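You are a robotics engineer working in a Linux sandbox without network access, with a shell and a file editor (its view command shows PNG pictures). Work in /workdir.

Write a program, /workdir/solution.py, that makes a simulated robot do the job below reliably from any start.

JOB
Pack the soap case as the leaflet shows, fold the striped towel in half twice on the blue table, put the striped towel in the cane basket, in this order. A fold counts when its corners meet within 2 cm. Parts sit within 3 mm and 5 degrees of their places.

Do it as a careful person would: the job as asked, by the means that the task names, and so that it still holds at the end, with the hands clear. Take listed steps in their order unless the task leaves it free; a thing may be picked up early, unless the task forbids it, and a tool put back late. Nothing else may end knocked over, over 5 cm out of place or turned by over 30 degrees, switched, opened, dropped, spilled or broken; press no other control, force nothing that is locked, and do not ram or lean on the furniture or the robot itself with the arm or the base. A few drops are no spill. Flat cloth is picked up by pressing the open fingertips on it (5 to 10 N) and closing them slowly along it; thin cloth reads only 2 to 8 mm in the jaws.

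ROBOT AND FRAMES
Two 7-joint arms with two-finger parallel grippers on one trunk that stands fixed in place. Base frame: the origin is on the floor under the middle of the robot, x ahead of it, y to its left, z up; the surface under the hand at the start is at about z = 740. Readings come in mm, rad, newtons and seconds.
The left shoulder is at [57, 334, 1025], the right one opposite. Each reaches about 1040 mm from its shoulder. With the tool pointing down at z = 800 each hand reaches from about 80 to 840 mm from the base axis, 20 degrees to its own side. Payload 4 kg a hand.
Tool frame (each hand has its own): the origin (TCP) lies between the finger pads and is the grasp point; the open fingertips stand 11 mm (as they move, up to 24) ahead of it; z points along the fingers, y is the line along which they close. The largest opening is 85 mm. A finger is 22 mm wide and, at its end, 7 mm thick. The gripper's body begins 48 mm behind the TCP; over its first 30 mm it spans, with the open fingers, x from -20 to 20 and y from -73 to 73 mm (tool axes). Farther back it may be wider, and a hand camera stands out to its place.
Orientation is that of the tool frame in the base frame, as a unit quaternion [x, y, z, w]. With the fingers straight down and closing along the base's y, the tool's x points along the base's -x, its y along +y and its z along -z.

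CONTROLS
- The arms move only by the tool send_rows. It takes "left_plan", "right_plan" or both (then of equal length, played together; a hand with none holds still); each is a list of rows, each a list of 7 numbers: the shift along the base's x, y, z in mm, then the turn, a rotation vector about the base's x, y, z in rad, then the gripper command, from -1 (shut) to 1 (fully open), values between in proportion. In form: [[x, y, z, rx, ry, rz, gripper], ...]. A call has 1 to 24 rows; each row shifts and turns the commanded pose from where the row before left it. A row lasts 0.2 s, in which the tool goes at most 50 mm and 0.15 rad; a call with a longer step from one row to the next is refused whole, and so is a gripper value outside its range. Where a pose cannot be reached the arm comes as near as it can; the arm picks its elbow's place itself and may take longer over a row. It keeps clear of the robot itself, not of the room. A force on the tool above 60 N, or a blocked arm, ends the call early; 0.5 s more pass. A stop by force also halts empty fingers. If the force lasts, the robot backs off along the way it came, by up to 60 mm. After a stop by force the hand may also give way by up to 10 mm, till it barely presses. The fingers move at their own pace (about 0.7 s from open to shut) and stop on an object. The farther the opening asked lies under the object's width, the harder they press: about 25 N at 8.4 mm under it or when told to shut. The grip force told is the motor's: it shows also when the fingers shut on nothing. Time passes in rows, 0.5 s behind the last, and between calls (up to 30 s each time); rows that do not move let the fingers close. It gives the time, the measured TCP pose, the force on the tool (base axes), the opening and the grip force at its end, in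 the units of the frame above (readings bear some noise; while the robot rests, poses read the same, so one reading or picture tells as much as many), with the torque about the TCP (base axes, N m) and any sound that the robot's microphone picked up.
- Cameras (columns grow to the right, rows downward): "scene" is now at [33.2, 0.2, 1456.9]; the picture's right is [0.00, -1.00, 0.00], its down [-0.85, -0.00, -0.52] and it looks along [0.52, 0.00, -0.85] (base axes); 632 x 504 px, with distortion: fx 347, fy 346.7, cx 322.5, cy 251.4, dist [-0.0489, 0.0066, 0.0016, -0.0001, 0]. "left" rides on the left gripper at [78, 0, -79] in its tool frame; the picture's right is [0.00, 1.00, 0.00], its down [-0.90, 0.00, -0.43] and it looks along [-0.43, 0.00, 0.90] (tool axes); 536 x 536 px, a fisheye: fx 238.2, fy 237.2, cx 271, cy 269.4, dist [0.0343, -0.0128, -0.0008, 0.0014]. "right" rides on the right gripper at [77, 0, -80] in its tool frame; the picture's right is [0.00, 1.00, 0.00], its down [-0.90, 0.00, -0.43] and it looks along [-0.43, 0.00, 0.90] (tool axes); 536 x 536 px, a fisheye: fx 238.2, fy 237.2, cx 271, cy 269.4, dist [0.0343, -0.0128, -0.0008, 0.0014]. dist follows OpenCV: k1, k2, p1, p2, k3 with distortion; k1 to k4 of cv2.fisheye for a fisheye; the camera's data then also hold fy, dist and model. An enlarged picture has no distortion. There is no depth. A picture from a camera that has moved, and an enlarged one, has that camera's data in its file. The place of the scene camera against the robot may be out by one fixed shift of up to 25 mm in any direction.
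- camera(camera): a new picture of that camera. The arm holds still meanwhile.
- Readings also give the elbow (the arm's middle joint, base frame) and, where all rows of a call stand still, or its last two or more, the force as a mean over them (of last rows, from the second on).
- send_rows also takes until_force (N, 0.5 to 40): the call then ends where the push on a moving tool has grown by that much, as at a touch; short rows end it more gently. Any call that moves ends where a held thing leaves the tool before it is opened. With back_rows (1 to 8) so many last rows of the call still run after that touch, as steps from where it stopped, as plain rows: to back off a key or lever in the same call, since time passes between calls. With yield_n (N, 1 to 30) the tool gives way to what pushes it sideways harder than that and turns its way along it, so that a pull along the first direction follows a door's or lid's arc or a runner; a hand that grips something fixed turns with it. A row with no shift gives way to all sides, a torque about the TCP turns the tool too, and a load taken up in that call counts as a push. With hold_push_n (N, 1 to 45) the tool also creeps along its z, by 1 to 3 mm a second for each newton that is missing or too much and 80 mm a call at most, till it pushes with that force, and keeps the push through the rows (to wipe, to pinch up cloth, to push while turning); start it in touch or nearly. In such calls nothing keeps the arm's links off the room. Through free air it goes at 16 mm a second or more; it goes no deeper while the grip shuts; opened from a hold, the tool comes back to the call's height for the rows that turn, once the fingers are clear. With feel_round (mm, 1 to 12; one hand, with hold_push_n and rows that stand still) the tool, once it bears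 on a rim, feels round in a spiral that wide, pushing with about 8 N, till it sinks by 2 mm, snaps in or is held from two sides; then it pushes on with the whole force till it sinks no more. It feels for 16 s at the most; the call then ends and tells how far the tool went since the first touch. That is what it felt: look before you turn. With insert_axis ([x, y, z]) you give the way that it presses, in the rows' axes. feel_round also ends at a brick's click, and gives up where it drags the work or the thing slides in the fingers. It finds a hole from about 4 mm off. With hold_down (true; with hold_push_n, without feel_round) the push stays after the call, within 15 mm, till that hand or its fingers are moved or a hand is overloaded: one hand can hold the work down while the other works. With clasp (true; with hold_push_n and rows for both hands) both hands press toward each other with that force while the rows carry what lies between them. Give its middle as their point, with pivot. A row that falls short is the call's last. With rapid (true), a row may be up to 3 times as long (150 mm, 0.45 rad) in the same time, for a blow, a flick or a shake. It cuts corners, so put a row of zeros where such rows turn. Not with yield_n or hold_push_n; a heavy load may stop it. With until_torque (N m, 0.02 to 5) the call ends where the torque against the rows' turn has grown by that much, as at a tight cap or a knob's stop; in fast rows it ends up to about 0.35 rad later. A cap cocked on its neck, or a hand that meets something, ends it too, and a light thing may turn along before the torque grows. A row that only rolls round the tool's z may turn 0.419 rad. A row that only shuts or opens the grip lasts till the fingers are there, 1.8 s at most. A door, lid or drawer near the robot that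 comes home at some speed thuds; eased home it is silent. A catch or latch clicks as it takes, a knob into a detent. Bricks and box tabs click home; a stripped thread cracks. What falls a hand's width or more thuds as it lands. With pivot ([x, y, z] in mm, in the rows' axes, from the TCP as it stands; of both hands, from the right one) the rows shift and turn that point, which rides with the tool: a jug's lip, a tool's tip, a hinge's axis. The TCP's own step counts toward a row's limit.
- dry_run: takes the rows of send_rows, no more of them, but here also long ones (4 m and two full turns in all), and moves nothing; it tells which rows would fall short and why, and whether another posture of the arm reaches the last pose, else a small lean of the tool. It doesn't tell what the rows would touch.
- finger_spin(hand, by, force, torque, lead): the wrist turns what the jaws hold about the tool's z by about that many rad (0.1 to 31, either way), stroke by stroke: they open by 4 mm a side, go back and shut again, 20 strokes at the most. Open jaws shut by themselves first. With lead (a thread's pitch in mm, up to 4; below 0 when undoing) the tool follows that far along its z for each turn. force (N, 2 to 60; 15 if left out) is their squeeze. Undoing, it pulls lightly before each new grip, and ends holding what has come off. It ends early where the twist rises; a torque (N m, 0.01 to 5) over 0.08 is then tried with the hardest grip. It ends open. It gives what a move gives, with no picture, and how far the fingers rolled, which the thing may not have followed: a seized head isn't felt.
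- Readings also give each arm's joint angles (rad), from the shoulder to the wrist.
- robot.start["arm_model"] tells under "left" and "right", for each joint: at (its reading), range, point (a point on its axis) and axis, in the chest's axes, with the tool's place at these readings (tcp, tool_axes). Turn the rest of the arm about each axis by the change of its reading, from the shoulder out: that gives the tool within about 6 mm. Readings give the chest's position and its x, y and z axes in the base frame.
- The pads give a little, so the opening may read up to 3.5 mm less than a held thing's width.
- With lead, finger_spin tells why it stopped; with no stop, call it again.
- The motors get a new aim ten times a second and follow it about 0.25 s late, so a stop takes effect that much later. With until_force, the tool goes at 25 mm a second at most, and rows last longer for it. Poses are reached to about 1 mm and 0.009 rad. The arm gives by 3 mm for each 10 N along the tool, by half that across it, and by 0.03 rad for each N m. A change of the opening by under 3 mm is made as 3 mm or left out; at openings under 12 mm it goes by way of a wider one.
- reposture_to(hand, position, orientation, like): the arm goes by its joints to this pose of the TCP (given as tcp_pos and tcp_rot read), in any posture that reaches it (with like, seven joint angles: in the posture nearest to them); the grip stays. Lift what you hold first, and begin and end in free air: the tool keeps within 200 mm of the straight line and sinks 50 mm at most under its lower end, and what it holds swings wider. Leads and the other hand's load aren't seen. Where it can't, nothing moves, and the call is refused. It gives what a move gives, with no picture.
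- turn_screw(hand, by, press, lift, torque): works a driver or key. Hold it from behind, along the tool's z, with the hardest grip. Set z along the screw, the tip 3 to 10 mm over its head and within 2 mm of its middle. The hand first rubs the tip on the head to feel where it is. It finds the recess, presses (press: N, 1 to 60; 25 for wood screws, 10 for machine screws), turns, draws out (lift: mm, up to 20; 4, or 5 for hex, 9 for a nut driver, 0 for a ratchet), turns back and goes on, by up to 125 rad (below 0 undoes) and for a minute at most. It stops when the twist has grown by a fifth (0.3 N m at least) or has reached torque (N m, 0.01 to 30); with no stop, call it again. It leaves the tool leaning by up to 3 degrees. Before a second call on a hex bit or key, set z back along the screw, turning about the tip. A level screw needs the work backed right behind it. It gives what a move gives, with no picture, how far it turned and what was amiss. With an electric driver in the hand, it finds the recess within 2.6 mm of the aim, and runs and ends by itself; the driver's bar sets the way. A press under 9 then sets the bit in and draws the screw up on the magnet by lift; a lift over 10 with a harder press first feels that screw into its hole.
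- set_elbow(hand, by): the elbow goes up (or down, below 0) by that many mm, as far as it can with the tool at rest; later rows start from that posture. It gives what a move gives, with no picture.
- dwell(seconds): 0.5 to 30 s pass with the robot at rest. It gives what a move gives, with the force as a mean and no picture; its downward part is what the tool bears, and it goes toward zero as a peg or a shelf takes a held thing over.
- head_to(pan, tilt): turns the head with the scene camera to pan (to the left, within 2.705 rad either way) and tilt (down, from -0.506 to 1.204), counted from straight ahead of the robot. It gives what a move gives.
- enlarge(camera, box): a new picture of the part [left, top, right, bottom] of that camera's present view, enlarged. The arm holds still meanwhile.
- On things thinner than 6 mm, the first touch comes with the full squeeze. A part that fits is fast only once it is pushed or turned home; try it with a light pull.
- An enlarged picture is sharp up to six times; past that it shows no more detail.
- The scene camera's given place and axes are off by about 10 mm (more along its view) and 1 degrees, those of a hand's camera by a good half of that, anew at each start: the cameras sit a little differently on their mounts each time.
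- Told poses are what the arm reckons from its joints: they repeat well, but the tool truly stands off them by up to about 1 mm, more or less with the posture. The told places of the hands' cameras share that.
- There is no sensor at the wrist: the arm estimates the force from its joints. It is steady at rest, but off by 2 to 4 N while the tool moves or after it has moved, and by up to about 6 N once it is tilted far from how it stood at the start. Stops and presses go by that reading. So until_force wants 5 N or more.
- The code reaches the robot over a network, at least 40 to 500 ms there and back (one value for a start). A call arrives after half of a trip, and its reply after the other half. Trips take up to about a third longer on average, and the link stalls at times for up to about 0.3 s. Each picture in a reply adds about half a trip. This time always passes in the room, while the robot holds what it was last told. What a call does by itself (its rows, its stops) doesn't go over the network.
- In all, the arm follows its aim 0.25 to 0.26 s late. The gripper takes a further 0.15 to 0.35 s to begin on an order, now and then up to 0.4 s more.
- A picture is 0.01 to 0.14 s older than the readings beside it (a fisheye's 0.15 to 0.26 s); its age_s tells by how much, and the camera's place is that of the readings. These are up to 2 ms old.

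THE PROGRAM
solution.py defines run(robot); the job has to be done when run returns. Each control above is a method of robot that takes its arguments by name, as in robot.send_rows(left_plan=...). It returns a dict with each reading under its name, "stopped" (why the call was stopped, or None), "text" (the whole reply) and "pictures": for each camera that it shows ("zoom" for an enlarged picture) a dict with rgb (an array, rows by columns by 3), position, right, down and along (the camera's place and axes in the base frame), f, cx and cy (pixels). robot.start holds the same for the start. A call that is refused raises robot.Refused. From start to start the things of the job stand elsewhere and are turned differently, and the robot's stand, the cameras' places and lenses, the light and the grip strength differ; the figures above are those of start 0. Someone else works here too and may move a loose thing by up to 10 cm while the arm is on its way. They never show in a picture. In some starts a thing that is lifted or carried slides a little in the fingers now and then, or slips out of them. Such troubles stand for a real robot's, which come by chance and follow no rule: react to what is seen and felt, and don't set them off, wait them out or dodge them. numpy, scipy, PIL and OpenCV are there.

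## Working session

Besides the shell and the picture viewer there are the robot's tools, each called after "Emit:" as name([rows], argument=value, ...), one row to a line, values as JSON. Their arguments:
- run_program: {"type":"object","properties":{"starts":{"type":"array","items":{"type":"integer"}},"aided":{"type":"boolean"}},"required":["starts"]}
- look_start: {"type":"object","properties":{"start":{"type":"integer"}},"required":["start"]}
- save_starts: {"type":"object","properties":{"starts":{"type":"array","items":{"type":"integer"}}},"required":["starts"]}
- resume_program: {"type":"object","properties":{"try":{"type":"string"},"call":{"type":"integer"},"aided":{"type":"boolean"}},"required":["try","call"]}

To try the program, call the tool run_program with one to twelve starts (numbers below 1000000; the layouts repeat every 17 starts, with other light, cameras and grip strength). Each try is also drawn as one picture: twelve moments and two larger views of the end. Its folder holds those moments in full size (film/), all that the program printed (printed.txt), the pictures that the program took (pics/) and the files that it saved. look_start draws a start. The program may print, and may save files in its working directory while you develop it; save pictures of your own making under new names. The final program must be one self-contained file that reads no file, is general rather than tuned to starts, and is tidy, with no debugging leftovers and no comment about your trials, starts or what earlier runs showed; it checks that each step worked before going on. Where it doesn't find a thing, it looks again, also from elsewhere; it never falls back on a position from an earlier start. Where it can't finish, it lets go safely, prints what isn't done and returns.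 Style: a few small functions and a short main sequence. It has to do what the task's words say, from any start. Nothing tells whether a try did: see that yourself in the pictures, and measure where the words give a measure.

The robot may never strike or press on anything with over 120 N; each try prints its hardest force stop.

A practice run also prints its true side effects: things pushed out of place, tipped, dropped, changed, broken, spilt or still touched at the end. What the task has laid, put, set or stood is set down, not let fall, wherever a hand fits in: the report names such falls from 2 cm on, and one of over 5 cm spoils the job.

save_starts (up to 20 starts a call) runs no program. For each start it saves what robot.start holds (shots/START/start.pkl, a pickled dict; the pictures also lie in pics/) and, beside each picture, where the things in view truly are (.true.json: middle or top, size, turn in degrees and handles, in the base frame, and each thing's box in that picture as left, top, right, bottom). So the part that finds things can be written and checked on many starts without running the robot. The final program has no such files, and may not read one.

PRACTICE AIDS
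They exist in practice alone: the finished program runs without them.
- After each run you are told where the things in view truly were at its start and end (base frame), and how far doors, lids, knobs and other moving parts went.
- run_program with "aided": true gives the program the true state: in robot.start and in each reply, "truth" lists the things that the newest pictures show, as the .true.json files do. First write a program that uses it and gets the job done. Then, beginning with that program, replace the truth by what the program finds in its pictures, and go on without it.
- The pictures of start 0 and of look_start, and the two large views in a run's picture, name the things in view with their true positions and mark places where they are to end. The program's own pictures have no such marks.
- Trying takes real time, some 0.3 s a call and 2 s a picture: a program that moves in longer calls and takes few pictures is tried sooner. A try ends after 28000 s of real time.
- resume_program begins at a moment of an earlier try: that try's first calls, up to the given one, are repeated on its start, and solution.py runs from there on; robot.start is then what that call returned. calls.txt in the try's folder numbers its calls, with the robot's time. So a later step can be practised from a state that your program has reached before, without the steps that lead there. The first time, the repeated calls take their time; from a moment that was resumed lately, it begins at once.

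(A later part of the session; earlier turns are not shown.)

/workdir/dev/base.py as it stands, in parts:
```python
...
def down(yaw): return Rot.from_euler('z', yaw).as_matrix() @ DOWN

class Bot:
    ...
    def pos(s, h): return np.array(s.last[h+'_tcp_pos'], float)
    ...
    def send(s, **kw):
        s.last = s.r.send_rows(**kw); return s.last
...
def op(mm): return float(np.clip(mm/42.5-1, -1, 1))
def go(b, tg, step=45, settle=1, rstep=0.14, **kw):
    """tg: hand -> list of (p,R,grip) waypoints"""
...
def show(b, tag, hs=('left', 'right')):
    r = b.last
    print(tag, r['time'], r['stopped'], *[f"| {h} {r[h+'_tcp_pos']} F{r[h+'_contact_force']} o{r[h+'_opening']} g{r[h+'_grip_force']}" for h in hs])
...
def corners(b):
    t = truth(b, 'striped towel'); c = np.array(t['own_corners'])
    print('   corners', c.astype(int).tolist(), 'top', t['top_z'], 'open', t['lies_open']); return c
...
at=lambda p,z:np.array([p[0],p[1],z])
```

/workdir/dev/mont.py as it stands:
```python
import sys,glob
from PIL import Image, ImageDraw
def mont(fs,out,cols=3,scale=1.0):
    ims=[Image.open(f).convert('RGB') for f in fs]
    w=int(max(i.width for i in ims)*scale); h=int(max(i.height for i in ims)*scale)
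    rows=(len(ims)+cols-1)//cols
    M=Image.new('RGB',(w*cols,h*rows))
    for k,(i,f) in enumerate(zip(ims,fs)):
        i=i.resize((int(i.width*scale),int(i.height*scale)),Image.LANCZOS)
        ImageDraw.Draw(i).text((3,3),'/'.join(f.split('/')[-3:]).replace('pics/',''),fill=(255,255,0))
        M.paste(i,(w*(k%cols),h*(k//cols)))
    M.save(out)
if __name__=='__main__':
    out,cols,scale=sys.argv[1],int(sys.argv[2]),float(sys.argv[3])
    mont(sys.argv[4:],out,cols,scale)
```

Emit:
run_program(starts=[0,5,6,8], aided=true)

```text
start 0: the program ran to its end; ended at 30 s after 18 calls; force stops 0; side effects: none; picture: runs/007_start0/film.png
truly, at the start (base frame, mm): copper soap case middle [551.0, 253.0, 756.0], turned -86.0 degrees; soap strainer middle [434.0, 226.0, 761.0], turned -87.0 degrees; laurel soap middle [609.0, 495.0, 757.0], turned 88.0 degrees; rose soap middle [688.0, 474.0, 757.0], turned 161.0 degrees; pumice stone middle [716.0, 380.0, 757.0], turned -65.0 degrees; henna pot middle [366.0, 207.0, 757.0], turned 81.0 degrees; copper case lid middle [733.0, 247.0, 769.0], turned -90.0 degrees; striped towel middle [547.0, -65.0, 741.0], its own corners [[410.0, 145.0, 748.0], [401.0, -255.0, 741.0], [678.0, -271.0, 741.0], [686.0, 130.0, 741.0]], 100% lying open; blue table top [700.0, -20.0, 740.0], turned -90.0 degrees; hamam basket top [604.0, -418.0, 745.0], turned -89.0 degrees
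truly, at the end (base frame, mm): copper soap case middle [551.0, 253.0, 756.0], turned -86.0 degrees; soap strainer middle [434.0, 227.0, 761.0], turned -87.0 degrees; laurel soap middle [609.0, 495.0, 757.0], turned 88.0 degrees; rose soap middle [688.0, 474.0, 757.0], turned 161.0 degrees; pumice stone middle [716.0, 380.0, 757.0], turned -65.0 degrees; henna pot middle [366.0, 207.0, 757.0], turned 81.0 degrees; copper case lid middle [733.0, 247.0, 769.0], turned -90.0 degrees; striped towel middle [515.0, -23.0, 745.0], its own corners [[396.0, 168.0, 750.0], [443.0, -230.0, 741.0], [678.0, -151.0, 743.0], [447.0, 150.0, 753.0]], 64% lying open; blue table top [700.0, -20.0, 740.0], turned -90.0 degrees; hamam basket top [604.0, -418.0, 745.0], turned -89.0 degrees; cane basket middle [604.0, -418.0, 760.0], turned -89.0 degrees
/workdir/runs/007_start0
variant 0 1 40 10 20
above 3.9 None | left [674.9, 110.0, 774.2] F[-0.3, 1.1, -0.5] o40.5 g0.2 | right [669.8, -250.9, 775.3] F[1.7, -2.5, -0.9] o39.6 g0.0
touch 5.8 None | left [675.7, 111.0, 763.5] F[-1.0, 2.5, 6.7] o41.1 g1.6 | right [670.2, -250.8, 764.1] F[-0.9, -3.2, 6.2] o40.5 g1.5
pinch 14.8 None | left [676.1, 109.0, 765.6] F[-0.5, 0.9, 7.4] o4.8 g3.9 | right [670.2, -250.0, 765.8] F[0.5, -1.6, 6.6] o4.5 g2.1
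   corners [[439, 152, 749], [420, -248, 741], [674, -266, 741], [681, 127, 741]] top 755.0 open 0.96
STOP stopped in row 3 (right hand): the held thing left the tool; the commanded pose is now the measured one
lift 17.1 stopped in row 3 (right hand): the held thing left the tool; the commanded pose is now the measured one | left [674.6, 110.7, 789.9] F[0.3, -0.2, -0.6] o1.5 g24.8 | right [669.8, -250.7, 792.2] F[2.5, -2.9, -2.4] o0.0 g20.0
   corners [[438, 156, 750], [419, -244, 741], [689, -262, 744], [676, 125, 757]] top 770.0 open 1.0
mid 20.2 None | left [561.2, 123.4, 856.0] F[0.4, -0.5, -1.8] o1.5 g25.0 | right [549.0, -237.5, 855.8] F[2.3, -1.5, -0.9] o0.0 g19.6
   corners [[415, 158, 752], [435, -242, 741], [705, -211, 742], [562, 138, 823]] top 836.0 open 0.81
end 23.7 None | left [447.0, 133.5, 775.9] F[2.1, -0.5, 3.6] o2.1 g24.6 | right [430.5, -224.8, 774.7] F[0.7, -1.5, 0.1] o0.0 g19.9
   corners [[396, 166, 757], [443, -230, 741], [678, -151, 743], [449, 150, 749]] top 763.0 open 0.64
   corners [[396, 168, 750], [443, -230, 741], [678, -151, 743], [447, 150, 753]] top 763.0 open 0.64
real 99.29749369621277

start 5: the program ran to its end; ended at 26 s after 18 calls; force stops 0; side effects: none; picture: runs/007_start5/film.png
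truly, at the start (base frame, mm): copper soap case middle [550.0, 194.0, 756.0], turned 87.0 degrees; soap strainer middle [416.0, 240.0, 761.0], turned -97.0 degrees; laurel soap middle [443.0, 425.0, 757.0], turned -107.0 degrees; rose soap middle [628.0, 340.0, 757.0], turned -164.0 degrees; pumice stone middle [716.0, 350.0, 757.0], turned -43.0 degrees; henna pot middle [512.0, 373.0, 757.0], turned 172.0 degrees; copper case lid middle [685.0, 169.0, 769.0], turned -70.0 degrees; striped towel middle [536.0, -146.0, 741.0], its own corners [[374.0, 48.0, 741.0], [412.0, -351.0, 741.0], [689.0, -335.0, 741.0], [649.0, 63.0, 741.0]], 100% lying open; blue table top [700.0, -120.0, 740.0], turned -90.0 degrees; hamam basket top [624.0, -521.0, 745.0], turned -67.0 degrees; cane basket middle [624.0, -521.0, 760.0], turned -67.0 degrees
truly, at the end (base frame, mm): copper soap case middle [550.0, 194.0, 756.0], turned 87.0 degrees; soap strainer middle [416.0, 240.0, 761.0], turned -97.0 degrees; laurel soap middle [443.0, 425.0, 757.0], turned -107.0 degrees; rose soap middle [628.0, 340.0, 757.0], turned -164.0 degrees; pumice stone middle [716.0, 350.0, 757.0], turned -43.0 degrees; henna pot middle [512.0, 373.0, 757.0], turned 172.0 degrees; copper case lid middle [685.0, 169.0, 769.0], turned -70.0 degrees; striped towel middle [545.0, -145.0, 741.0], its own corners [[386.0, 50.0, 741.0], [423.0, -350.0, 741.0], [696.0, -332.0, 741.0], [657.0, 61.0, 741.0]], 100% lying open; blue table top [700.0, -120.0, 740.0], turned -90.0 degrees; hamam basket top [624.0, -521.0, 745.0], turned -67.0 degrees; cane basket middle [624.0, -521.0, 760.0], turned -67.0 degrees
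/workdir/runs/007_start5
variant 1 1 30 25 15
above 3.8 None | left [624.7, 47.0, 775.1] F[-0.1, 0.0, -0.5] o29.6 g0.2 | right [663.5, -320.9, 774.7] F[-0.2, -0.5, 1.1] o29.6 g0.0
touch 5.5 None | left [625.6, 45.8, 765.2] F[0.3, -0.5, 5.6] o29.6 g0.4 | right [663.0, -321.4, 765.3] F[-1.7, 0.1, 1.9] o29.6 g0.1
pinch 14.7 None | left [625.9, 45.4, 765.5] F[-0.4, 0.2, 7.1] o0.0 g32.9 | right [663.8, -321.2, 765.1] F[-1.3, -0.1, 6.1] o0.0 g32.8
   corners [[386, 50, 741], [423, -350, 741], [692, -334, 741], [656, 59, 744]] top 749.0 open 1.0
lift 16.1 None | left [625.2, 46.3, 791.9] F[0.6, 0.1, -2.5] o0.0 g32.4 | right [663.2, -321.0, 791.0] F[-1.4, -0.9, 0.2] o0.0 g32.6
   corners [[386, 50, 741], [423, -350, 741], [696, -332, 741], [657, 61, 741]] top 749.0 open 1.0
mid 18.8 None | left [510.2, 41.5, 855.3] F[1.1, -0.2, -0.7] o0.0 g33.4 | right [547.4, -328.5, 855.0] F[-0.9, -0.7, 1.3] o0.0 g32.7
   corners [[386, 50, 741], [423, -350, 741], [696, -332, 741], [657, 61, 741]] top 749.0 open 1.0
end 21.3 None | left [396.7, 35.3, 774.5] F[1.3, 1.2, 1.0] o0.0 g33.0 | right [432.3, -333.6, 775.3] F[-0.9, -0.5, 0.8] o0.0 g33.3
   corners [[386, 50, 741], [423, -350, 741], [696, -332, 741], [657, 61, 741]] top 749.0 open 1.0
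   corners [[386, 50, 741], [423, -350, 741], [696, -332, 741], [657, 61, 741]] top 749.0 open 1.0
real 72.18053722381592

start 6: the program ran to its end; ended at 22 s after 18 calls; force stops 1, the hardest at 60 N; side effects: none; picture: runs/007_start6/film.png
truly, at the start (base frame, mm): copper soap case middle [564.0, 241.0, 756.0], turned -85.0 degrees; soap strainer middle [410.0, 264.0, 761.0], turned -81.0 degrees; laurel soap middle [720.0, 509.0, 757.0], turned 87.0 degrees; rose soap middle [678.0, 423.0, 757.0], turned 146.0 degrees; pumice stone middle [522.0, 394.0, 757.0], turned 14.0 degrees; henna pot middle [439.0, 457.0, 757.0], turned 161.0 degrees; copper case lid middle [727.0, 264.0, 769.0], turned -77.0 degrees; striped towel middle [563.0, -69.0, 741.0], its own corners [[407.0, 130.0, 741.0], [433.0, -270.0, 741.0], [710.0, -263.0, 741.0], [685.0, 137.0, 741.0]], 100% lying open; blue table top [700.0, -20.0, 740.0], turned -90.0 degrees; hamam basket top [618.0, -430.0, 745.0], turned -64.0 degrees; leaflet middle [920.0, 291.0, 873.0], turned -87.0 degrees
truly, at the end (base frame, mm): copper soap case middle [564.0, 241.0, 756.0], turned -85.0 degrees; soap strainer middle [410.0, 264.0, 761.0], turned -81.0 degrees; laurel soap middle [720.0, 509.0, 757.0], turned 87.0 degrees; rose soap middle [678.0, 423.0, 757.0], turned 146.0 degrees; pumice stone middle [522.0, 394.0, 757.0], turned 14.0 degrees; henna pot middle [439.0, 457.0, 757.0], turned 161.0 degrees; copper case lid middle [727.0, 264.0, 769.0], turned -77.0 degrees; striped towel middle [565.0, -63.0, 741.0], its own corners [[408.0, 135.0, 741.0], [437.0, -266.0, 741.0], [714.0, -255.0, 741.0], [684.0, 143.0, 741.0]], 100% lying open; blue table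 top [700.0, -20.0, 740.0], turned -90.0 degrees; hamam basket top [621.0, -413.0, 745.0], turned -63.0 degrees; cane basket middle [621.0, -413.0, 760.0], turned -63.0 degrees
/workdir/runs/007_start6
variant 2 0 40 12 10
STOP stopped in row 12 (right hand): the force on the tool passed its limit at 60 N (the readings are from after the stop); the commanded pose is now the measured one
above 2.9 stopped in row 12 (right hand): the force on the tool passed its limit at 60 N (the readings are from after the stop); the commanded pose is now the measured one | left [672.1, 126.3, 798.1] F[-0.1, 2.2, -2.0] o40.0 g0.0 | right [697.9, -254.4, 801.9] F[-0.4, 0.8, 4.5] o40.5 g0.0
touch 4.7 None | left [673.0, 126.7, 779.6] F[0.2, 0.6, 0.0] o40.0 g0.1 | right [697.9, -254.4, 801.8] F[-1.2, 0.6, 6.7] o40.7 g0.6
pinch 9.9 None | left [673.7, 124.9, 765.6] F[0.0, 0.1, 6.2] o0.0 g32.3 | right [698.7, -255.1, 803.3] F[0.3, -0.2, 6.8] o0.0 g32.0
   corners [[408, 135, 741], [437, -266, 741], [714, -255, 741], [686, 138, 741]] top 742.0 open 1.0
STOP stopped in row 3 (left hand): the held thing left the tool; the commanded pose is now the measured one
lift 11.4 stopped in row 3 (left hand): the held thing left the tool; the commanded pose is now the measured one | left [673.0, 126.3, 789.9] F[1.1, 0.4, -1.6] o0.0 g32.1 | right [698.3, -254.5, 828.3] F[0.9, 0.0, -0.3] o0.0 g31.9
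   corners [[408, 135, 741], [437, -266, 741], [714, -255, 741], [684, 143, 741]] top 742.0 open 1.0
mid 14.2 None | left [545.5, 126.4, 855.3] F[0.6, 2.5, -0.7] o0.0 g32.0 | right [571.9, -254.3, 855.2] F[0.8, 0.0, 0.9] o0.0 g31.3
   corners [[408, 135, 741], [437, -266, 741], [714, -255, 741], [684, 143, 741]] top 742.0 open 1.0
end 17.4 None | left [418.4, 124.6, 774.8] F[0.5, 0.6, -0.6] o0.0 g32.4 | right [446.8, -255.7, 774.7] F[0.5, 0.4, 1.4] o0.0 g31.7
   corners [[408, 135, 741], [437, -266, 741], [714, -255, 741], [684, 143, 741]] top 742.0 open 1.0
   corners [[408, 135, 741], [437, -266, 741], [714, -255, 741], [684, 143, 741]] top 742.0 open 1.0
real 54.501627922058105

start 8: the program ran to its end; ended at 24 s after 18 calls; force stops 0; side effects: none; picture: runs/007_start8/film.png
truly, at the start (base frame, mm): copper soap case middle [539.0, 154.0, 756.0], turned -87.0 degrees; soap strainer middle [435.0, 165.0, 761.0], turned -97.0 degrees; laurel soap middle [749.0, 412.0, 757.0], turned -21.0 degrees; rose soap middle [604.0, 386.0, 757.0], turned 101.0 degrees; pumice stone middle [540.0, 321.0, 757.0], turned -22.0 degrees; henna pot middle [666.0, 335.0, 757.0], turned 7.0 degrees; copper case lid middle [674.0, 178.0, 769.0], turned -83.0 degrees; striped towel middle [560.0, -150.0, 741.0], its own corners [[393.0, 40.0, 741.0], [441.0, -358.0, 741.0], [718.0, -335.0, 741.0], [669.0, 63.0, 741.0]], 100% lying open; blue table top [700.0, -120.0, 740.0], turned -90.0 degrees; hamam basket top [581.0, -533.0, 745.0], turned -73.0 degrees
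truly, at the end (base frame, mm): copper soap case middle [539.0, 154.0, 756.0], turned -87.0 degrees; soap strainer middle [435.0, 165.0, 761.0], turned -97.0 degrees; laurel soap middle [749.0, 412.0, 757.0], turned -21.0 degrees; rose soap middle [604.0, 386.0, 757.0], turned 101.0 degrees; pumice stone middle [540.0, 321.0, 757.0], turned -22.0 degrees; henna pot middle [666.0, 335.0, 757.0], turned 7.0 degrees; copper case lid middle [674.0, 178.0, 769.0], turned -83.0 degrees; striped towel middle [560.0, -150.0, 741.0], its own corners [[393.0, 40.0, 741.0], [441.0, -358.0, 741.0], [718.0, -335.0, 741.0], [669.0, 63.0, 741.0]], 100% lying open; blue table top [700.0, -120.0, 740.0], turned -90.0 degrees; hamam basket top [581.0, -533.0, 745.0], turned -73.0 degrees; cane basket middle [581.0, -533.0, 760.0], turned -73.0 degrees; leaflet middle [882.0, 113.0, 873.0], turned -97.0 degrees
/workdir/runs/007_start8
variant 3 0 30 10 25
above 3.2 None | left [621.1, 87.5, 914.2] F[-1.8, 0.8, 0.4] o30.4 g0.1 | right [674.3, -296.5, 900.7] F[1.7, -1.7, -1.5] o30.4 g0.0
touch 5.3 None | left [621.0, 88.2, 896.8] F[-0.6, -1.1, 1.2] o30.4 g0.1 | right [674.2, -296.3, 881.7] F[0.6, -1.4, 0.5] o30.4 g0.1
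pinch 9.0 None | left [621.6, 87.7, 868.1] F[-1.4, -1.8, 0.8] o0.0 g16.4 | right [674.4, -296.8, 849.2] F[0.9, -1.8, 1.4] o0.0 g16.3
   corners [[393, 40, 741], [441, -358, 741], [718, -335, 741], [669, 63, 741]] top 742.0 open 1.0
lift 12.5 None | left [621.8, 87.9, 898.7] F[-1.4, 0.6, -0.1] o0.0 g15.7 | right [674.2, -296.8, 879.1] F[0.1, -2.6, -1.7] o0.0 g15.7
   corners [[393, 40, 741], [441, -358, 741], [718, -335, 741], [669, 63, 741]] top 742.0 open 1.0
mid 14.3 None | left [625.2, 83.8, 889.0] F[-0.2, -1.0, 0.3] o0.0 g15.8 | right [678.6, -299.2, 864.8] F[0.5, -2.6, -0.1] o0.0 g16.0
   corners [[393, 40, 741], [441, -358, 741], [718, -335, 741], [669, 63, 741]] top 742.0 open 1.0
end 17.5 None | left [552.5, 48.1, 867.3] F[0.7, -1.1, 2.1] o0.0 g16.7 | right [593.6, -315.8, 856.7] F[0.8, -0.3, -0.1] o0.0 g15.8
   corners [[393, 40, 741], [441, -358, 741], [718, -335, 741], [669, 63, 741]] top 742.0 open 1.0
   corners [[393, 40, 741], [441, -358, 741], [718, -335, 741], [669, 63, 741]] top 742.0 open 1.0
real 42.17882013320923
```

```bash
cd /workdir; ls runs
```

```text
002_start1
003_start0
004_start0
005_start0
006_start16
007_start0
007_start5
007_start6
007_start8
```

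```bash
cd /workdir; ls runs/007_start0/pics/*.png | tr '\n' ' '; python3 dev/mont.py my/a.png 3 1.0 $(ls runs/007_start0/pics/*_{left,right}.png | grep -v 000_) $(ls runs/007_start5/pics/*_left.png | sed -n 2p)
```

```text
runs/007_start0/pics/000_left.png runs/007_start0/pics/000_right.png runs/007_start0/pics/000_scene.png runs/007_start0/pics/006_scene.png runs/007_start0/pics/007_left.png runs/007_start0/pics/008_right.png runs/007_start0/pics/010_scene.png runs/007_start0/pics/012_scene.png runs/007_start0/pics/013_left.png runs/007_start0/pics/015_scene.png runs/007_start0/pics/016_left.png runs/007_start0/pics/020_scene.png runs/007_start0/pics/021_left.png 
```

View /workdir/my/a.png

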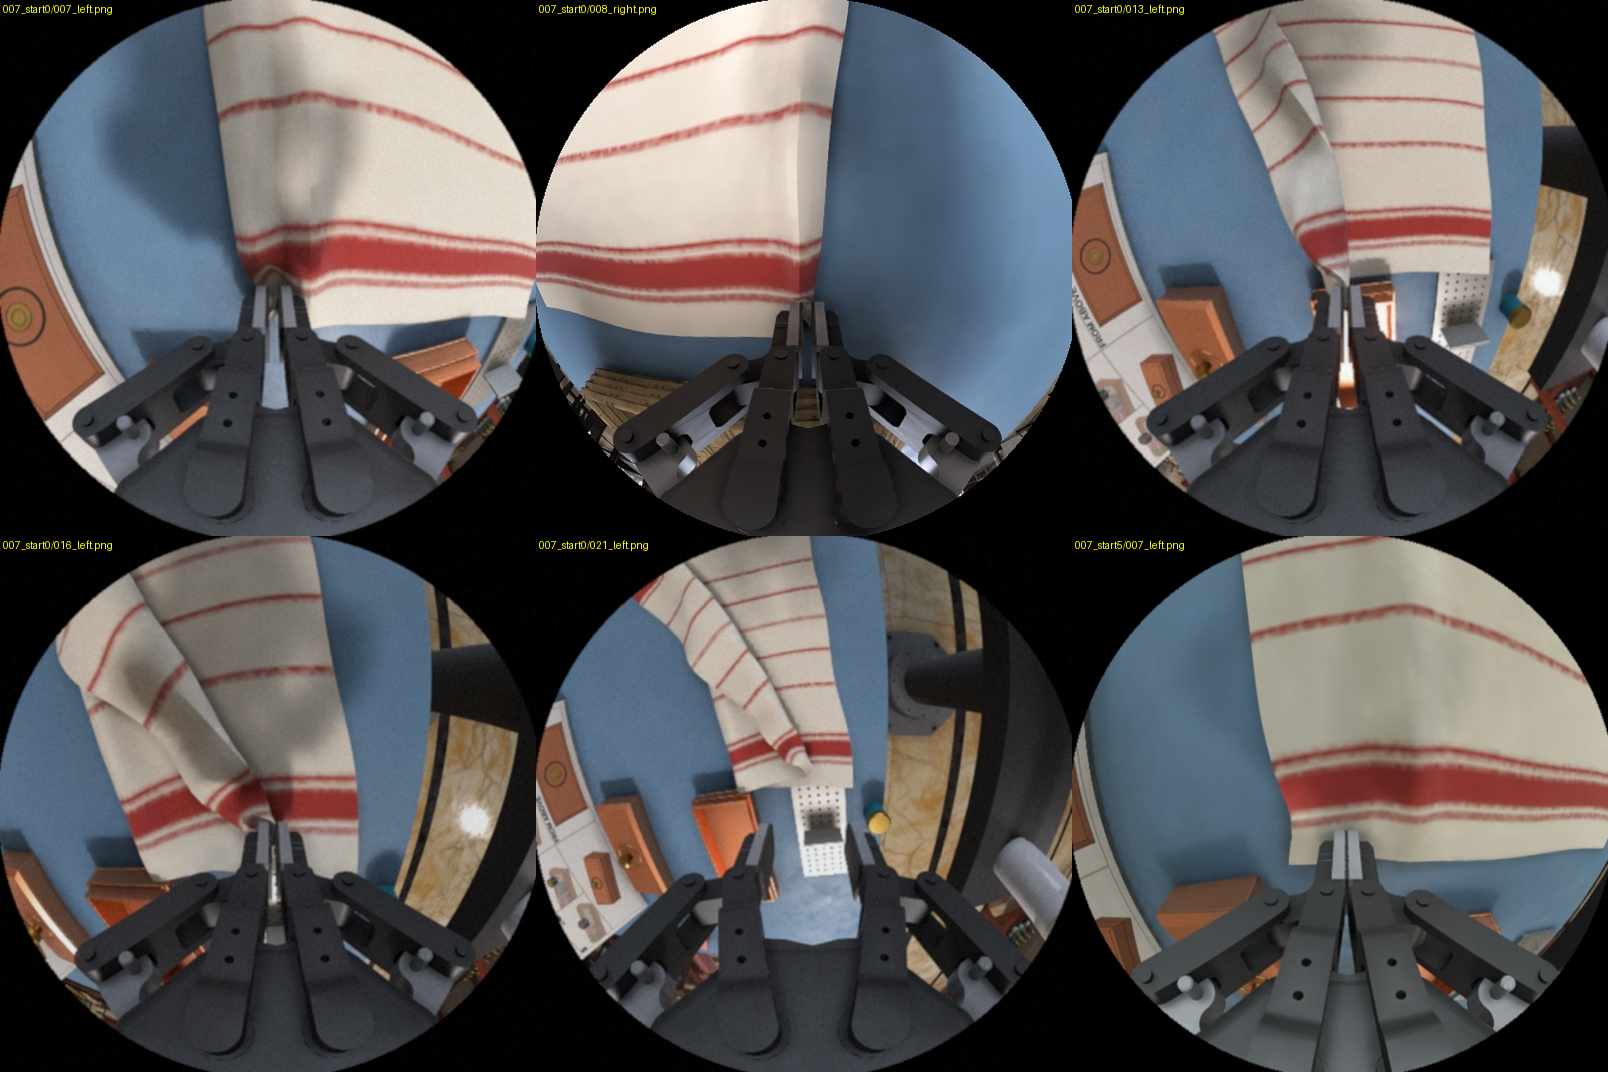

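```bash
cd /workdir; cat > dev/kin.py <<'E'
import numpy as np, pickle
from scipy.spatial.transform import Rotation as Rot
from scipy.optimize import least_squares
st=pickle.load(open('/workdir/shots/0/start.pkl','rb'))
def fk(h,q):
    m=st['arm_model'][h];R=np.eye(3);t=np.zeros(3);pts=[]
    for p,a,d in zip(m['point'],m['axis'],np.array(q)-m['at']):
        p=np.array(p);pts.append(R@p+t);r=Rot.from_rotvec(np.array(a)/np.linalg.norm(a)*d).as_matrix()
        t=t+R@(p-r@p);R=R@r
    return R@m['tcp']+t+[0,0,1025],R@np.array(m['tool_axes']).T,np.array(pts)+[0,0,1025]
def ik(h,p,R,q0,j3):
    def f(q):
        P,Q,_=fk(h,q);return np.r_[(P-p)/100,Rot.from_matrix(Q@R.T).as_rotvec(),0.01*(q[2]-j3)]
    s=least_squares(f,q0);return s.x,np.abs(s.fun[:6]).max()
if __name__=='__main__':
    from base import down
    for h,s in(('left',1),('right',-1)):
        q0=np.array(st['arm_model'][h]['at']);q0[6]=1.2
        for j3 in(-.6,-.3,0,.3):
            q,e=ik(h,[480,300*s,1000],down(s*np.pi/2),q0,j3);print(h,q.round(2),round(e,4),fk(h,q)[2][3].round())
    P=fk('left',st['arm_model']['left']['at'])
    print(np.linalg.norm(P[2][3]-P[2][1]),np.linalg.norm(P[2][5]-P[2][3]),np.linalg.norm(P[0]-P[2][5]))
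E
cd dev; python3 kin.py
```

```text
left [-0.36  0.37 -0.6   1.62  0.22  1.21  1.29] 0.0 [ 199.  389. 1418.]
left [-0.15  0.33 -0.3   1.63  0.1   1.2   1.4 ] 0.0 [ 192.  356. 1424.]
left [ 0.07  0.31 -0.    1.64  0.    1.19  1.5 ] 0.0 [ 189.  327. 1426.]
left [ 0.29  0.31  0.3   1.65 -0.1   1.2   1.6 ] 0.0 [ 187.  298. 1425.]
right [-0.36  0.37 -0.6   1.62  0.22  1.21  1.29] 0.0 [ 199. -389. 1418.]
right [-0.15  0.33 -0.3   1.63  0.1   1.2   1.4 ] 0.0 [ 192. -356. 1424.]
right [ 0.07  0.31 -0.    1.64  0.    1.19  1.5 ] 0.0 [ 189. -327. 1426.]
right [ 0.29  0.31  0.3   1.65 -0.1   1.2   1.6 ] 0.0 [ 187. -298. 1425.]
420.83708249155046 314.3629112983909 309.50051696241155
```

```bash
cd /workdir; cat >> dev/base.py <<'E'
import builtins, os
def print(*a, **k):
    with open('log.txt', 'a') as f: builtins.print(*a, file=f, **k)
START = int(os.getcwd().split('start')[-1].split('_')[0]) if 'start' in os.getcwd() else 0
LIKE = [-0.36, 0.37, -0.6, 1.62, 0.22, 1.21, 1.29]
SG = {'left': 1, 'right': -1}
def home(b):
    for h in H:
        b.last = b.r.reposture_to(hand=h, position=[480, 300*SG[h], 1000], orientation=Rot.from_matrix(down(SG[h]*np.pi/2)).as_quat().tolist(), like=LIKE)
    show(b, 'home'); print(b.last['left_joint angles'], b.last['right_joint angles'])
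E
cat dev/base.py > solution.py; cat >> solution.py <<'E'
import time
def run(robot):
    b=Bot(robot); t0=time.time(); home(b)
    T=next(t for t in robot.start['truth'] if t['name']=='striped towel'); c=np.array(T['own_corners'])
    var=START//17
    nl,nr,fr,fl=c
    ex=(fl+fr-nl-nr);ex[2]=0;ex/=np.linalg.norm(ex);ey=np.array([-ex[1],ex[0],0]);yaw=np.arctan2(ex[1],ex[0])
    turn,o,ix,iy=[(1,60,15,18),(1,60,35,18),(1,84,20,18),(1,84,47,18),(1,50,10,18),(2,60,15,35),(1.5,70,22,22),(.5,70,25,25)][var]
    print('variant',var,turn,o,ix,iy)
    R={'left':down(yaw+turn*np.pi/2),'right':down(yaw-turn*np.pi/2)}
    P={'left':fl-ex*ix-ey*iy,'right':fr-ex*ix+ey*iy}
    go(b,{h:[(at(P[h],880),R[h],op(o)),(at(P[h],772),None,None)] for h in H});show(b,'above')
    r=b.send(**{h+'_plan':[[0]*6+[op(o)]]*8 for h in H},hold_push_n=7);show(b,'touch')
    r=b.send(**{h+'_plan':[[0]*6+[op(x)] for x in list(np.linspace(o,0,10))+[0,0]] for h in H},hold_push_n=7);b.grip={h:-1 for h in H};show(b,'pinch')
    r=b.send(**{h+'_plan':[[0,0,z,0,0,0,-1] for z in (1,1,0,0,0)] for h in H});show(b,'shut')
    robot.camera(camera='left')
    go(b,{h:[(b.pos(h)+Z*30,None,None)] for h in H},step=10);show(b,'lift')
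    c=corners(b);nl,nr,fr,fl=c
    Q={'left':nl+ex*10-ey*iy,'right':nr+ex*10+ey*iy}
    arc=lambda h,a:at((P[h]+Q[h])/2+(P[h]-Q[h])/2*np.cos(a),775+80*np.sin(a))
    go(b,{h:[(arc(h,a),None,None) for a in np.linspace(0.4,np.pi/2,5)] for h in H},step=25);show(b,'mid')
    robot.camera(camera='left')
    go(b,{h:[(arc(h,a),None,None) for a in np.linspace(np.pi/2+.2,np.pi,7)] for h in H},step=25);show(b,'end')
    corners(b);robot.camera(camera='left')
    go(b,{h:[(None,None,op(60))] for h in H},settle=3)
    go(b,{h:[(b.pos(h)+[0,0,100],None,None)] for h in H},step=25)
    corners(b);robot.camera(camera='left')
    print('real',time.time()-t0)
E
```

```text
(no output)
```

Emit:
run_program(starts=[16,33,50,67,84,101,118,135], aided=true)

```text
start 16: the program ran to its end; ended at 44 s after 18 calls; force stops 0; side effects: none; picture: runs/008_start16/film.png
truly, at the start (base frame, mm): copper soap case middle [591.0, 302.0, 756.0], turned -89.0 degrees; soap strainer middle [437.0, 235.0, 761.0], turned 119.0 degrees; laurel soap middle [458.0, 397.0, 757.0], turned 101.0 degrees; rose soap middle [537.0, 437.0, 757.0], turned 123.0 degrees; pumice stone middle [455.0, 482.0, 757.0], turned 86.0 degrees; henna pot middle [618.0, 509.0, 757.0], turned -173.0 degrees; copper case lid middle [708.0, 364.0, 769.0], turned -80.0 degrees; striped towel middle [587.0, -70.0, 741.0], its own corners [[445.0, 140.0, 741.0], [443.0, -262.0, 741.0], [720.0, -273.0, 741.0], [722.0, 127.0, 741.0]], 100% lying open; blue table top [700.0, -20.0, 740.0], turned -90.0 degrees; hamam basket top [577.0, -427.0, 745.0], turned -91.0 degrees
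truly, at the end (base frame, mm): copper soap case middle [591.0, 302.0, 756.0], turned -89.0 degrees; soap strainer middle [437.0, 235.0, 761.0], turned 119.0 degrees; laurel soap middle [458.0, 397.0, 757.0], turned 101.0 degrees; rose soap middle [537.0, 437.0, 757.0], turned 123.0 degrees; pumice stone middle [455.0, 482.0, 757.0], turned 86.0 degrees; henna pot middle [618.0, 509.0, 757.0], turned -173.0 degrees; copper case lid middle [708.0, 364.0, 769.0], turned -80.0 degrees; striped towel middle [516.0, -66.0, 744.0], its own corners [[474.0, 141.0, 741.0], [458.0, -259.0, 741.0], [490.0, -258.0, 746.0], [495.0, 129.0, 750.0]], 46% lying open; blue table top [700.0, -20.0, 740.0], turned -90.0 degrees; hamam basket top [577.0, -427.0, 745.0], turned -91.0 degrees; cane basket middle [577.0, -427.0, 760.0], turned -91.0 degrees; leaflet middle [920.0, 177.0, 873.0], turned -94.0 degrees

start 33: the program ran to its end; ended at 40 s after 18 calls; force stops 0; side effects: none; picture: runs/008_start33/film.png
truly, at the start (base frame, mm): copper soap case middle [591.0, 302.0, 756.0], turned -89.0 degrees; soap strainer middle [437.0, 235.0, 761.0], turned 119.0 degrees; laurel soap middle [458.0, 396.0, 757.0], turned 101.0 degrees; rose soap middle [537.0, 437.0, 757.0], turned 122.0 degrees; pumice stone middle [455.0, 482.0, 757.0], turned 86.0 degrees; henna pot middle [618.0, 509.0, 757.0], turned -173.0 degrees; copper case lid middle [708.0, 363.0, 769.0], turned -80.0 degrees; striped towel middle [586.0, -70.0, 741.0], its own corners [[445.0, 139.0, 741.0], [443.0, -262.0, 741.0], [720.0, -274.0, 741.0], [722.0, 127.0, 741.0]], 100% lying open; blue table top [700.0, -20.0, 740.0], turned -90.0 degrees; hamam basket top [576.0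, -428.0, 745.0], turned -91.0 degrees
truly, at the end (base frame, mm): copper soap case middle [591.0, 302.0, 756.0], turned -89.0 degrees; soap strainer middle [437.0, 235.0, 761.0], turned 119.0 degrees; laurel soap middle [458.0, 396.0, 757.0], turned 101.0 degrees; rose soap middle [537.0, 437.0, 757.0], turned 122.0 degrees; pumice stone middle [455.0, 482.0, 757.0], turned 86.0 degrees; henna pot middle [618.0, 509.0, 757.0], turned -173.0 degrees; copper case lid middle [708.0, 363.0, 769.0], turned -80.0 degrees; striped towel middle [509.0, -63.0, 744.0], its own corners [[465.0, 141.0, 741.0], [474.0, -260.0, 741.0], [486.0, -260.0, 744.0], [490.0, 134.0, 744.0]], 47% lying open; blue table top [700.0, -20.0, 740.0], turned -90.0 degrees; hamam basket top [576.0, -428.0, 745.0], turned -91.0 degrees; cane basket middle [576.0, -428.0, 760.0], turned -91.0 degrees; leaflet middle [920.0, 176.0, 873.0], turned -94.0 degrees

start 50: the program ran to its end; ended at 50 s after 18 calls; force stops 0; side effects: none; picture: runs/008_start50/film.png
truly, at the start (base frame, mm): copper soap case middle [591.0, 302.0, 756.0], turned -89.0 degrees; soap strainer middle [437.0, 235.0, 761.0], turned 119.0 degrees; laurel soap middle [458.0, 396.0, 757.0], turned 101.0 degrees; rose soap middle [537.0, 437.0, 757.0], turned 122.0 degrees; pumice stone middle [455.0, 482.0, 757.0], turned 86.0 degrees; henna pot middle [618.0, 509.0, 757.0], turned -173.0 degrees; copper case lid middle [708.0, 363.0, 769.0], turned -80.0 degrees; striped towel middle [586.0, -70.0, 741.0], its own corners [[445.0, 139.0, 741.0], [443.0, -262.0, 741.0], [720.0, -274.0, 741.0], [722.0, 127.0, 741.0]], 100% lying open; blue table top [700.0, -20.0, 740.0], turned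 -90.0 degrees; hamam basket top [576.0, -428.0, 745.0], turned -91.0 degrees; cane basket middle [576.0, -428.0, 760.0], turned -91.0 degrees; leaflet middle [920.0, 176.0, 873.0], turned -94.0 degrees
truly, at the end (base frame, mm): copper soap case middle [591.0, 302.0, 756.0], turned -89.0 degrees; soap strainer middle [437.0, 235.0, 761.0], turned 119.0 degrees; laurel soap middle [458.0, 396.0, 757.0], turned 101.0 degrees; rose soap middle [537.0, 437.0, 757.0], turned 122.0 degrees; pumice stone middle [455.0, 482.0, 757.0], turned 86.0 degrees; henna pot middle [618.0, 509.0, 757.0], turned -173.0 degrees; copper case lid middle [708.0, 363.0, 769.0], turned -80.0 degrees; striped towel middle [525.0, -65.0, 744.0], its own corners [[489.0, 142.0, 741.0], [482.0, -259.0, 741.0], [498.0, -262.0, 745.0], [514.0, 129.0, 745.0]], 46% lying open; blue table top [700.0, -20.0, 740.0], turned -90.0 degrees; hamam basket top [576.0, -428.0, 745.0], turned -91.0 degrees; cane basket middle [576.0, -428.0, 760.0], turned -91.0 degrees; leaflet middle [920.0, 176.0, 873.0], turned -94.0 degrees

start 67: the program ran to its end; ended at 42 s after 18 calls; force stops 0; side effects: none; picture: runs/008_start67/film.png
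truly, at the start (base frame, mm): copper soap case middle [591.0, 302.0, 756.0], turned -89.0 degrees; soap strainer middle [437.0, 235.0, 761.0], turned 119.0 degrees; laurel soap middle [458.0, 396.0, 757.0], turned 101.0 degrees; rose soap middle [537.0, 437.0, 757.0], turned 122.0 degrees; pumice stone middle [455.0, 482.0, 757.0], turned 86.0 degrees; henna pot middle [618.0, 509.0, 757.0], turned -173.0 degrees; copper case lid middle [708.0, 363.0, 769.0], turned -80.0 degrees; striped towel middle [586.0, -70.0, 741.0], its own corners [[445.0, 139.0, 741.0], [443.0, -262.0, 741.0], [720.0, -274.0, 741.0], [722.0, 127.0, 741.0]], 100% lying open; blue table top [700.0, -20.0, 740.0], turned -90.0 degrees; hamam basket top [576.0, -428.0, 745.0], turned -91.0 degrees
truly, at the end (base frame, mm): copper soap case middle [591.0, 302.0, 756.0], turned -89.0 degrees; soap strainer middle [437.0, 235.0, 761.0], turned 119.0 degrees; laurel soap middle [458.0, 396.0, 757.0], turned 101.0 degrees; rose soap middle [537.0, 437.0, 757.0], turned 122.0 degrees; pumice stone middle [455.0, 482.0, 757.0], turned 86.0 degrees; henna pot middle [618.0, 509.0, 757.0], turned -173.0 degrees; copper case lid middle [708.0, 363.0, 769.0], turned -80.0 degrees; striped towel middle [516.0, -65.0, 744.0], its own corners [[491.0, 141.0, 741.0], [492.0, -259.0, 741.0], [517.0, -259.0, 745.0], [531.0, 123.0, 744.0]], 44% lying open; blue table top [700.0, -20.0, 740.0], turned -90.0 degrees; hamam basket top [576.0, -428.0, 745.0], turned -91.0 degrees; cane basket middle [576.0, -428.0, 760.0], turned -91.0 degrees; leaflet middle [920.0, 176.0, 873.0], turned -94.0 degrees

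start 84: the program ran to its end; ended at 37 s after 18 calls; force stops 0; side effects: none; picture: runs/008_start84/film.png
truly, at the start (base frame, mm): copper soap case middle [591.0, 302.0, 756.0], turned -89.0 degrees; soap strainer middle [437.0, 235.0, 761.0], turned 119.0 degrees; laurel soap middle [458.0, 396.0, 757.0], turned 101.0 degrees; rose soap middle [537.0, 437.0, 757.0], turned 122.0 degrees; pumice stone middle [455.0, 482.0, 757.0], turned 86.0 degrees; henna pot middle [618.0, 509.0, 757.0], turned -173.0 degrees; copper case lid middle [708.0, 363.0, 769.0], turned -80.0 degrees; striped towel middle [586.0, -70.0, 741.0], its own corners [[445.0, 139.0, 741.0], [443.0, -262.0, 741.0], [720.0, -274.0, 741.0], [722.0, 127.0, 741.0]], 100% lying open; blue table top [700.0, -20.0, 740.0], turned -90.0 degrees; hamam basket top [576.0, -428.0, 745.0], turned -91.0 degrees
truly, at the end (base frame, mm): copper soap case middle [591.0, 302.0, 756.0], turned -89.0 degrees; soap strainer middle [437.0, 235.0, 761.0], turned 119.0 degrees; laurel soap middle [458.0, 396.0, 757.0], turned 101.0 degrees; rose soap middle [537.0, 437.0, 757.0], turned 122.0 degrees; pumice stone middle [455.0, 482.0, 757.0], turned 86.0 degrees; henna pot middle [618.0, 509.0, 757.0], turned -173.0 degrees; copper case lid middle [708.0, 363.0, 769.0], turned -80.0 degrees; striped towel middle [523.0, -64.0, 744.0], its own corners [[475.0, 142.0, 741.0], [469.0, -256.0, 741.0], [488.0, -260.0, 747.0], [498.0, 133.0, 754.0]], 45% lying open; blue table top [700.0, -20.0, 740.0], turned -90.0 degrees; hamam basket top [576.0, -428.0, 745.0], turned -91.0 degrees; cane basket middle [576.0, -428.0, 760.0], turned -91.0 degrees; leaflet middle [920.0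, 176.0, 873.0], turned -94.0 degrees

start 101: the program ran to its end; ended at 44 s after 18 calls; force stops 0; side effects: none; picture: runs/008_start101/film.png
truly, at the start (base frame, mm): copper soap case middle [591.0, 302.0, 756.0], turned -89.0 degrees; soap strainer middle [437.0, 235.0, 761.0], turned 119.0 degrees; laurel soap middle [458.0, 396.0, 757.0], turned 101.0 degrees; rose soap middle [537.0, 437.0, 757.0], turned 122.0 degrees; pumice stone middle [455.0, 482.0, 757.0], turned 86.0 degrees; henna pot middle [618.0, 509.0, 757.0], turned -173.0 degrees; copper case lid middle [708.0, 363.0, 769.0], turned -80.0 degrees; striped towel middle [586.0, -70.0, 741.0], its own corners [[445.0, 139.0, 741.0], [443.0, -262.0, 741.0], [720.0, -274.0, 741.0], [722.0, 127.0, 741.0]], 100% lying open; blue table top [700.0, -20.0, 740.0], turned -90.0 degrees; hamam basket top [576.0, -428.0, 745.0], turned -91.0 degrees
truly, at the end (base frame, mm): copper soap case middle [591.0, 302.0, 756.0], turned -89.0 degrees; soap strainer middle [437.0, 235.0, 761.0], turned 119.0 degrees; laurel soap middle [458.0, 396.0, 757.0], turned 101.0 degrees; rose soap middle [537.0, 437.0, 757.0], turned 122.0 degrees; pumice stone middle [455.0, 482.0, 757.0], turned 86.0 degrees; henna pot middle [618.0, 509.0, 757.0], turned -173.0 degrees; copper case lid middle [708.0, 363.0, 769.0], turned -80.0 degrees; striped towel middle [532.0, -91.0, 745.0], its own corners [[460.0, 131.0, 741.0], [444.0, -269.0, 741.0], [543.0, -296.0, 741.0], [613.0, 74.0, 742.0]], 55% lying open; blue table top [700.0, -20.0, 740.0], turned -90.0 degrees; hamam basket top [576.0, -428.0, 745.0], turned -91.0 degrees; cane basket middle [576.0, -428.0, 760.0], turned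 -91.0 degrees; leaflet middle [920.0, 176.0, 873.0], turned -94.0 degrees

start 118: the program ran to its end; ended at 33 s after 18 calls; force stops 0; side effects: none; picture: runs/008_start118/film.png
truly, at the start (base frame, mm): copper soap case middle [591.0, 302.0, 756.0], turned -89.0 degrees; soap strainer middle [437.0, 235.0, 761.0], turned 119.0 degrees; laurel soap middle [458.0, 396.0, 757.0], turned 101.0 degrees; rose soap middle [537.0, 437.0, 757.0], turned 122.0 degrees; pumice stone middle [455.0, 482.0, 757.0], turned 86.0 degrees; henna pot middle [618.0, 509.0, 757.0], turned -173.0 degrees; copper case lid middle [708.0, 363.0, 769.0], turned -80.0 degrees; striped towel middle [586.0, -70.0, 741.0], its own corners [[445.0, 139.0, 741.0], [443.0, -262.0, 741.0], [720.0, -274.0, 741.0], [722.0, 127.0, 741.0]], 100% lying open; blue table top [700.0, -20.0, 740.0], turned -90.0 degrees; hamam basket top [576.0, -428.0, 745.0], turned -91.0 degrees
truly, at the end (base frame, mm): copper soap case middle [591.0, 302.0, 756.0], turned -89.0 degrees; soap strainer middle [437.0, 235.0, 761.0], turned 119.0 degrees; laurel soap middle [458.0, 396.0, 757.0], turned 101.0 degrees; rose soap middle [537.0, 437.0, 757.0], turned 122.0 degrees; pumice stone middle [455.0, 482.0, 757.0], turned 86.0 degrees; henna pot middle [618.0, 509.0, 757.0], turned -173.0 degrees; copper case lid middle [708.0, 363.0, 769.0], turned -80.0 degrees; striped towel middle [506.0, -52.0, 744.0], its own corners [[454.0, 152.0, 741.0], [484.0, -247.0, 741.0], [512.0, -250.0, 744.0], [488.0, 121.0, 744.0]], 41% lying open; blue table top [700.0, -20.0, 740.0], turned -90.0 degrees; hamam basket top [576.0, -428.0, 745.0], turned -91.0 degrees; cane basket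 middle [576.0, -428.0, 760.0], turned -91.0 degrees; leaflet middle [920.0, 176.0, 873.0], turned -94.0 degrees

start 135: the program ran to its end; ended at 36 s after 18 calls; force stops 0; side effects: none; picture: runs/008_start135/film.png
truly, at the start (base frame, mm): copper soap case middle [591.0, 302.0, 756.0], turned -89.0 degrees; soap strainer middle [437.0, 235.0, 761.0], turned 119.0 degrees; laurel soap middle [458.0, 396.0, 757.0], turned 101.0 degrees; rose soap middle [537.0, 437.0, 757.0], turned 122.0 degrees; pumice stone middle [455.0, 482.0, 757.0], turned 86.0 degrees; henna pot middle [618.0, 509.0, 757.0], turned -173.0 degrees; copper case lid middle [708.0, 363.0, 769.0], turned -80.0 degrees; striped towel middle [586.0, -70.0, 741.0], its own corners [[445.0, 139.0, 741.0], [443.0, -262.0, 741.0], [720.0, -274.0, 741.0], [722.0, 127.0, 741.0]], 100% lying open; blue table top [700.0, -20.0, 740.0], turned -90.0 degrees; hamam basket top [576.0, -428.0, 745.0], turned -91.0 degrees; cane basket middle [576.0, -428.0, 760.0], turned -91.0 degrees
truly, at the end (base frame, mm): copper soap case middle [591.0, 302.0, 756.0], turned -89.0 degrees; soap strainer middle [437.0, 235.0, 761.0], turned 119.0 degrees; laurel soap middle [458.0, 396.0, 757.0], turned 101.0 degrees; rose soap middle [537.0, 437.0, 757.0], turned 122.0 degrees; pumice stone middle [455.0, 482.0, 757.0], turned 86.0 degrees; henna pot middle [618.0, 509.0, 757.0], turned -173.0 degrees; copper case lid middle [708.0, 363.0, 769.0], turned -80.0 degrees; striped towel middle [555.0, -37.0, 745.0], its own corners [[473.0, 146.0, 741.0], [497.0, -252.0, 741.0], [748.0, -142.0, 741.0], [490.0, 150.0, 745.0]], 66% lying open; blue table top [700.0, -20.0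, 740.0], turned -90.0 degrees; hamam basket top [576.0, -428.0, 745.0], turned -91.0 degrees; cane basket middle [576.0, -428.0, 760.0], turned -91.0 degrees; leaflet middle [920.0, 176.0, 873.0], turned -94.0 degrees
```

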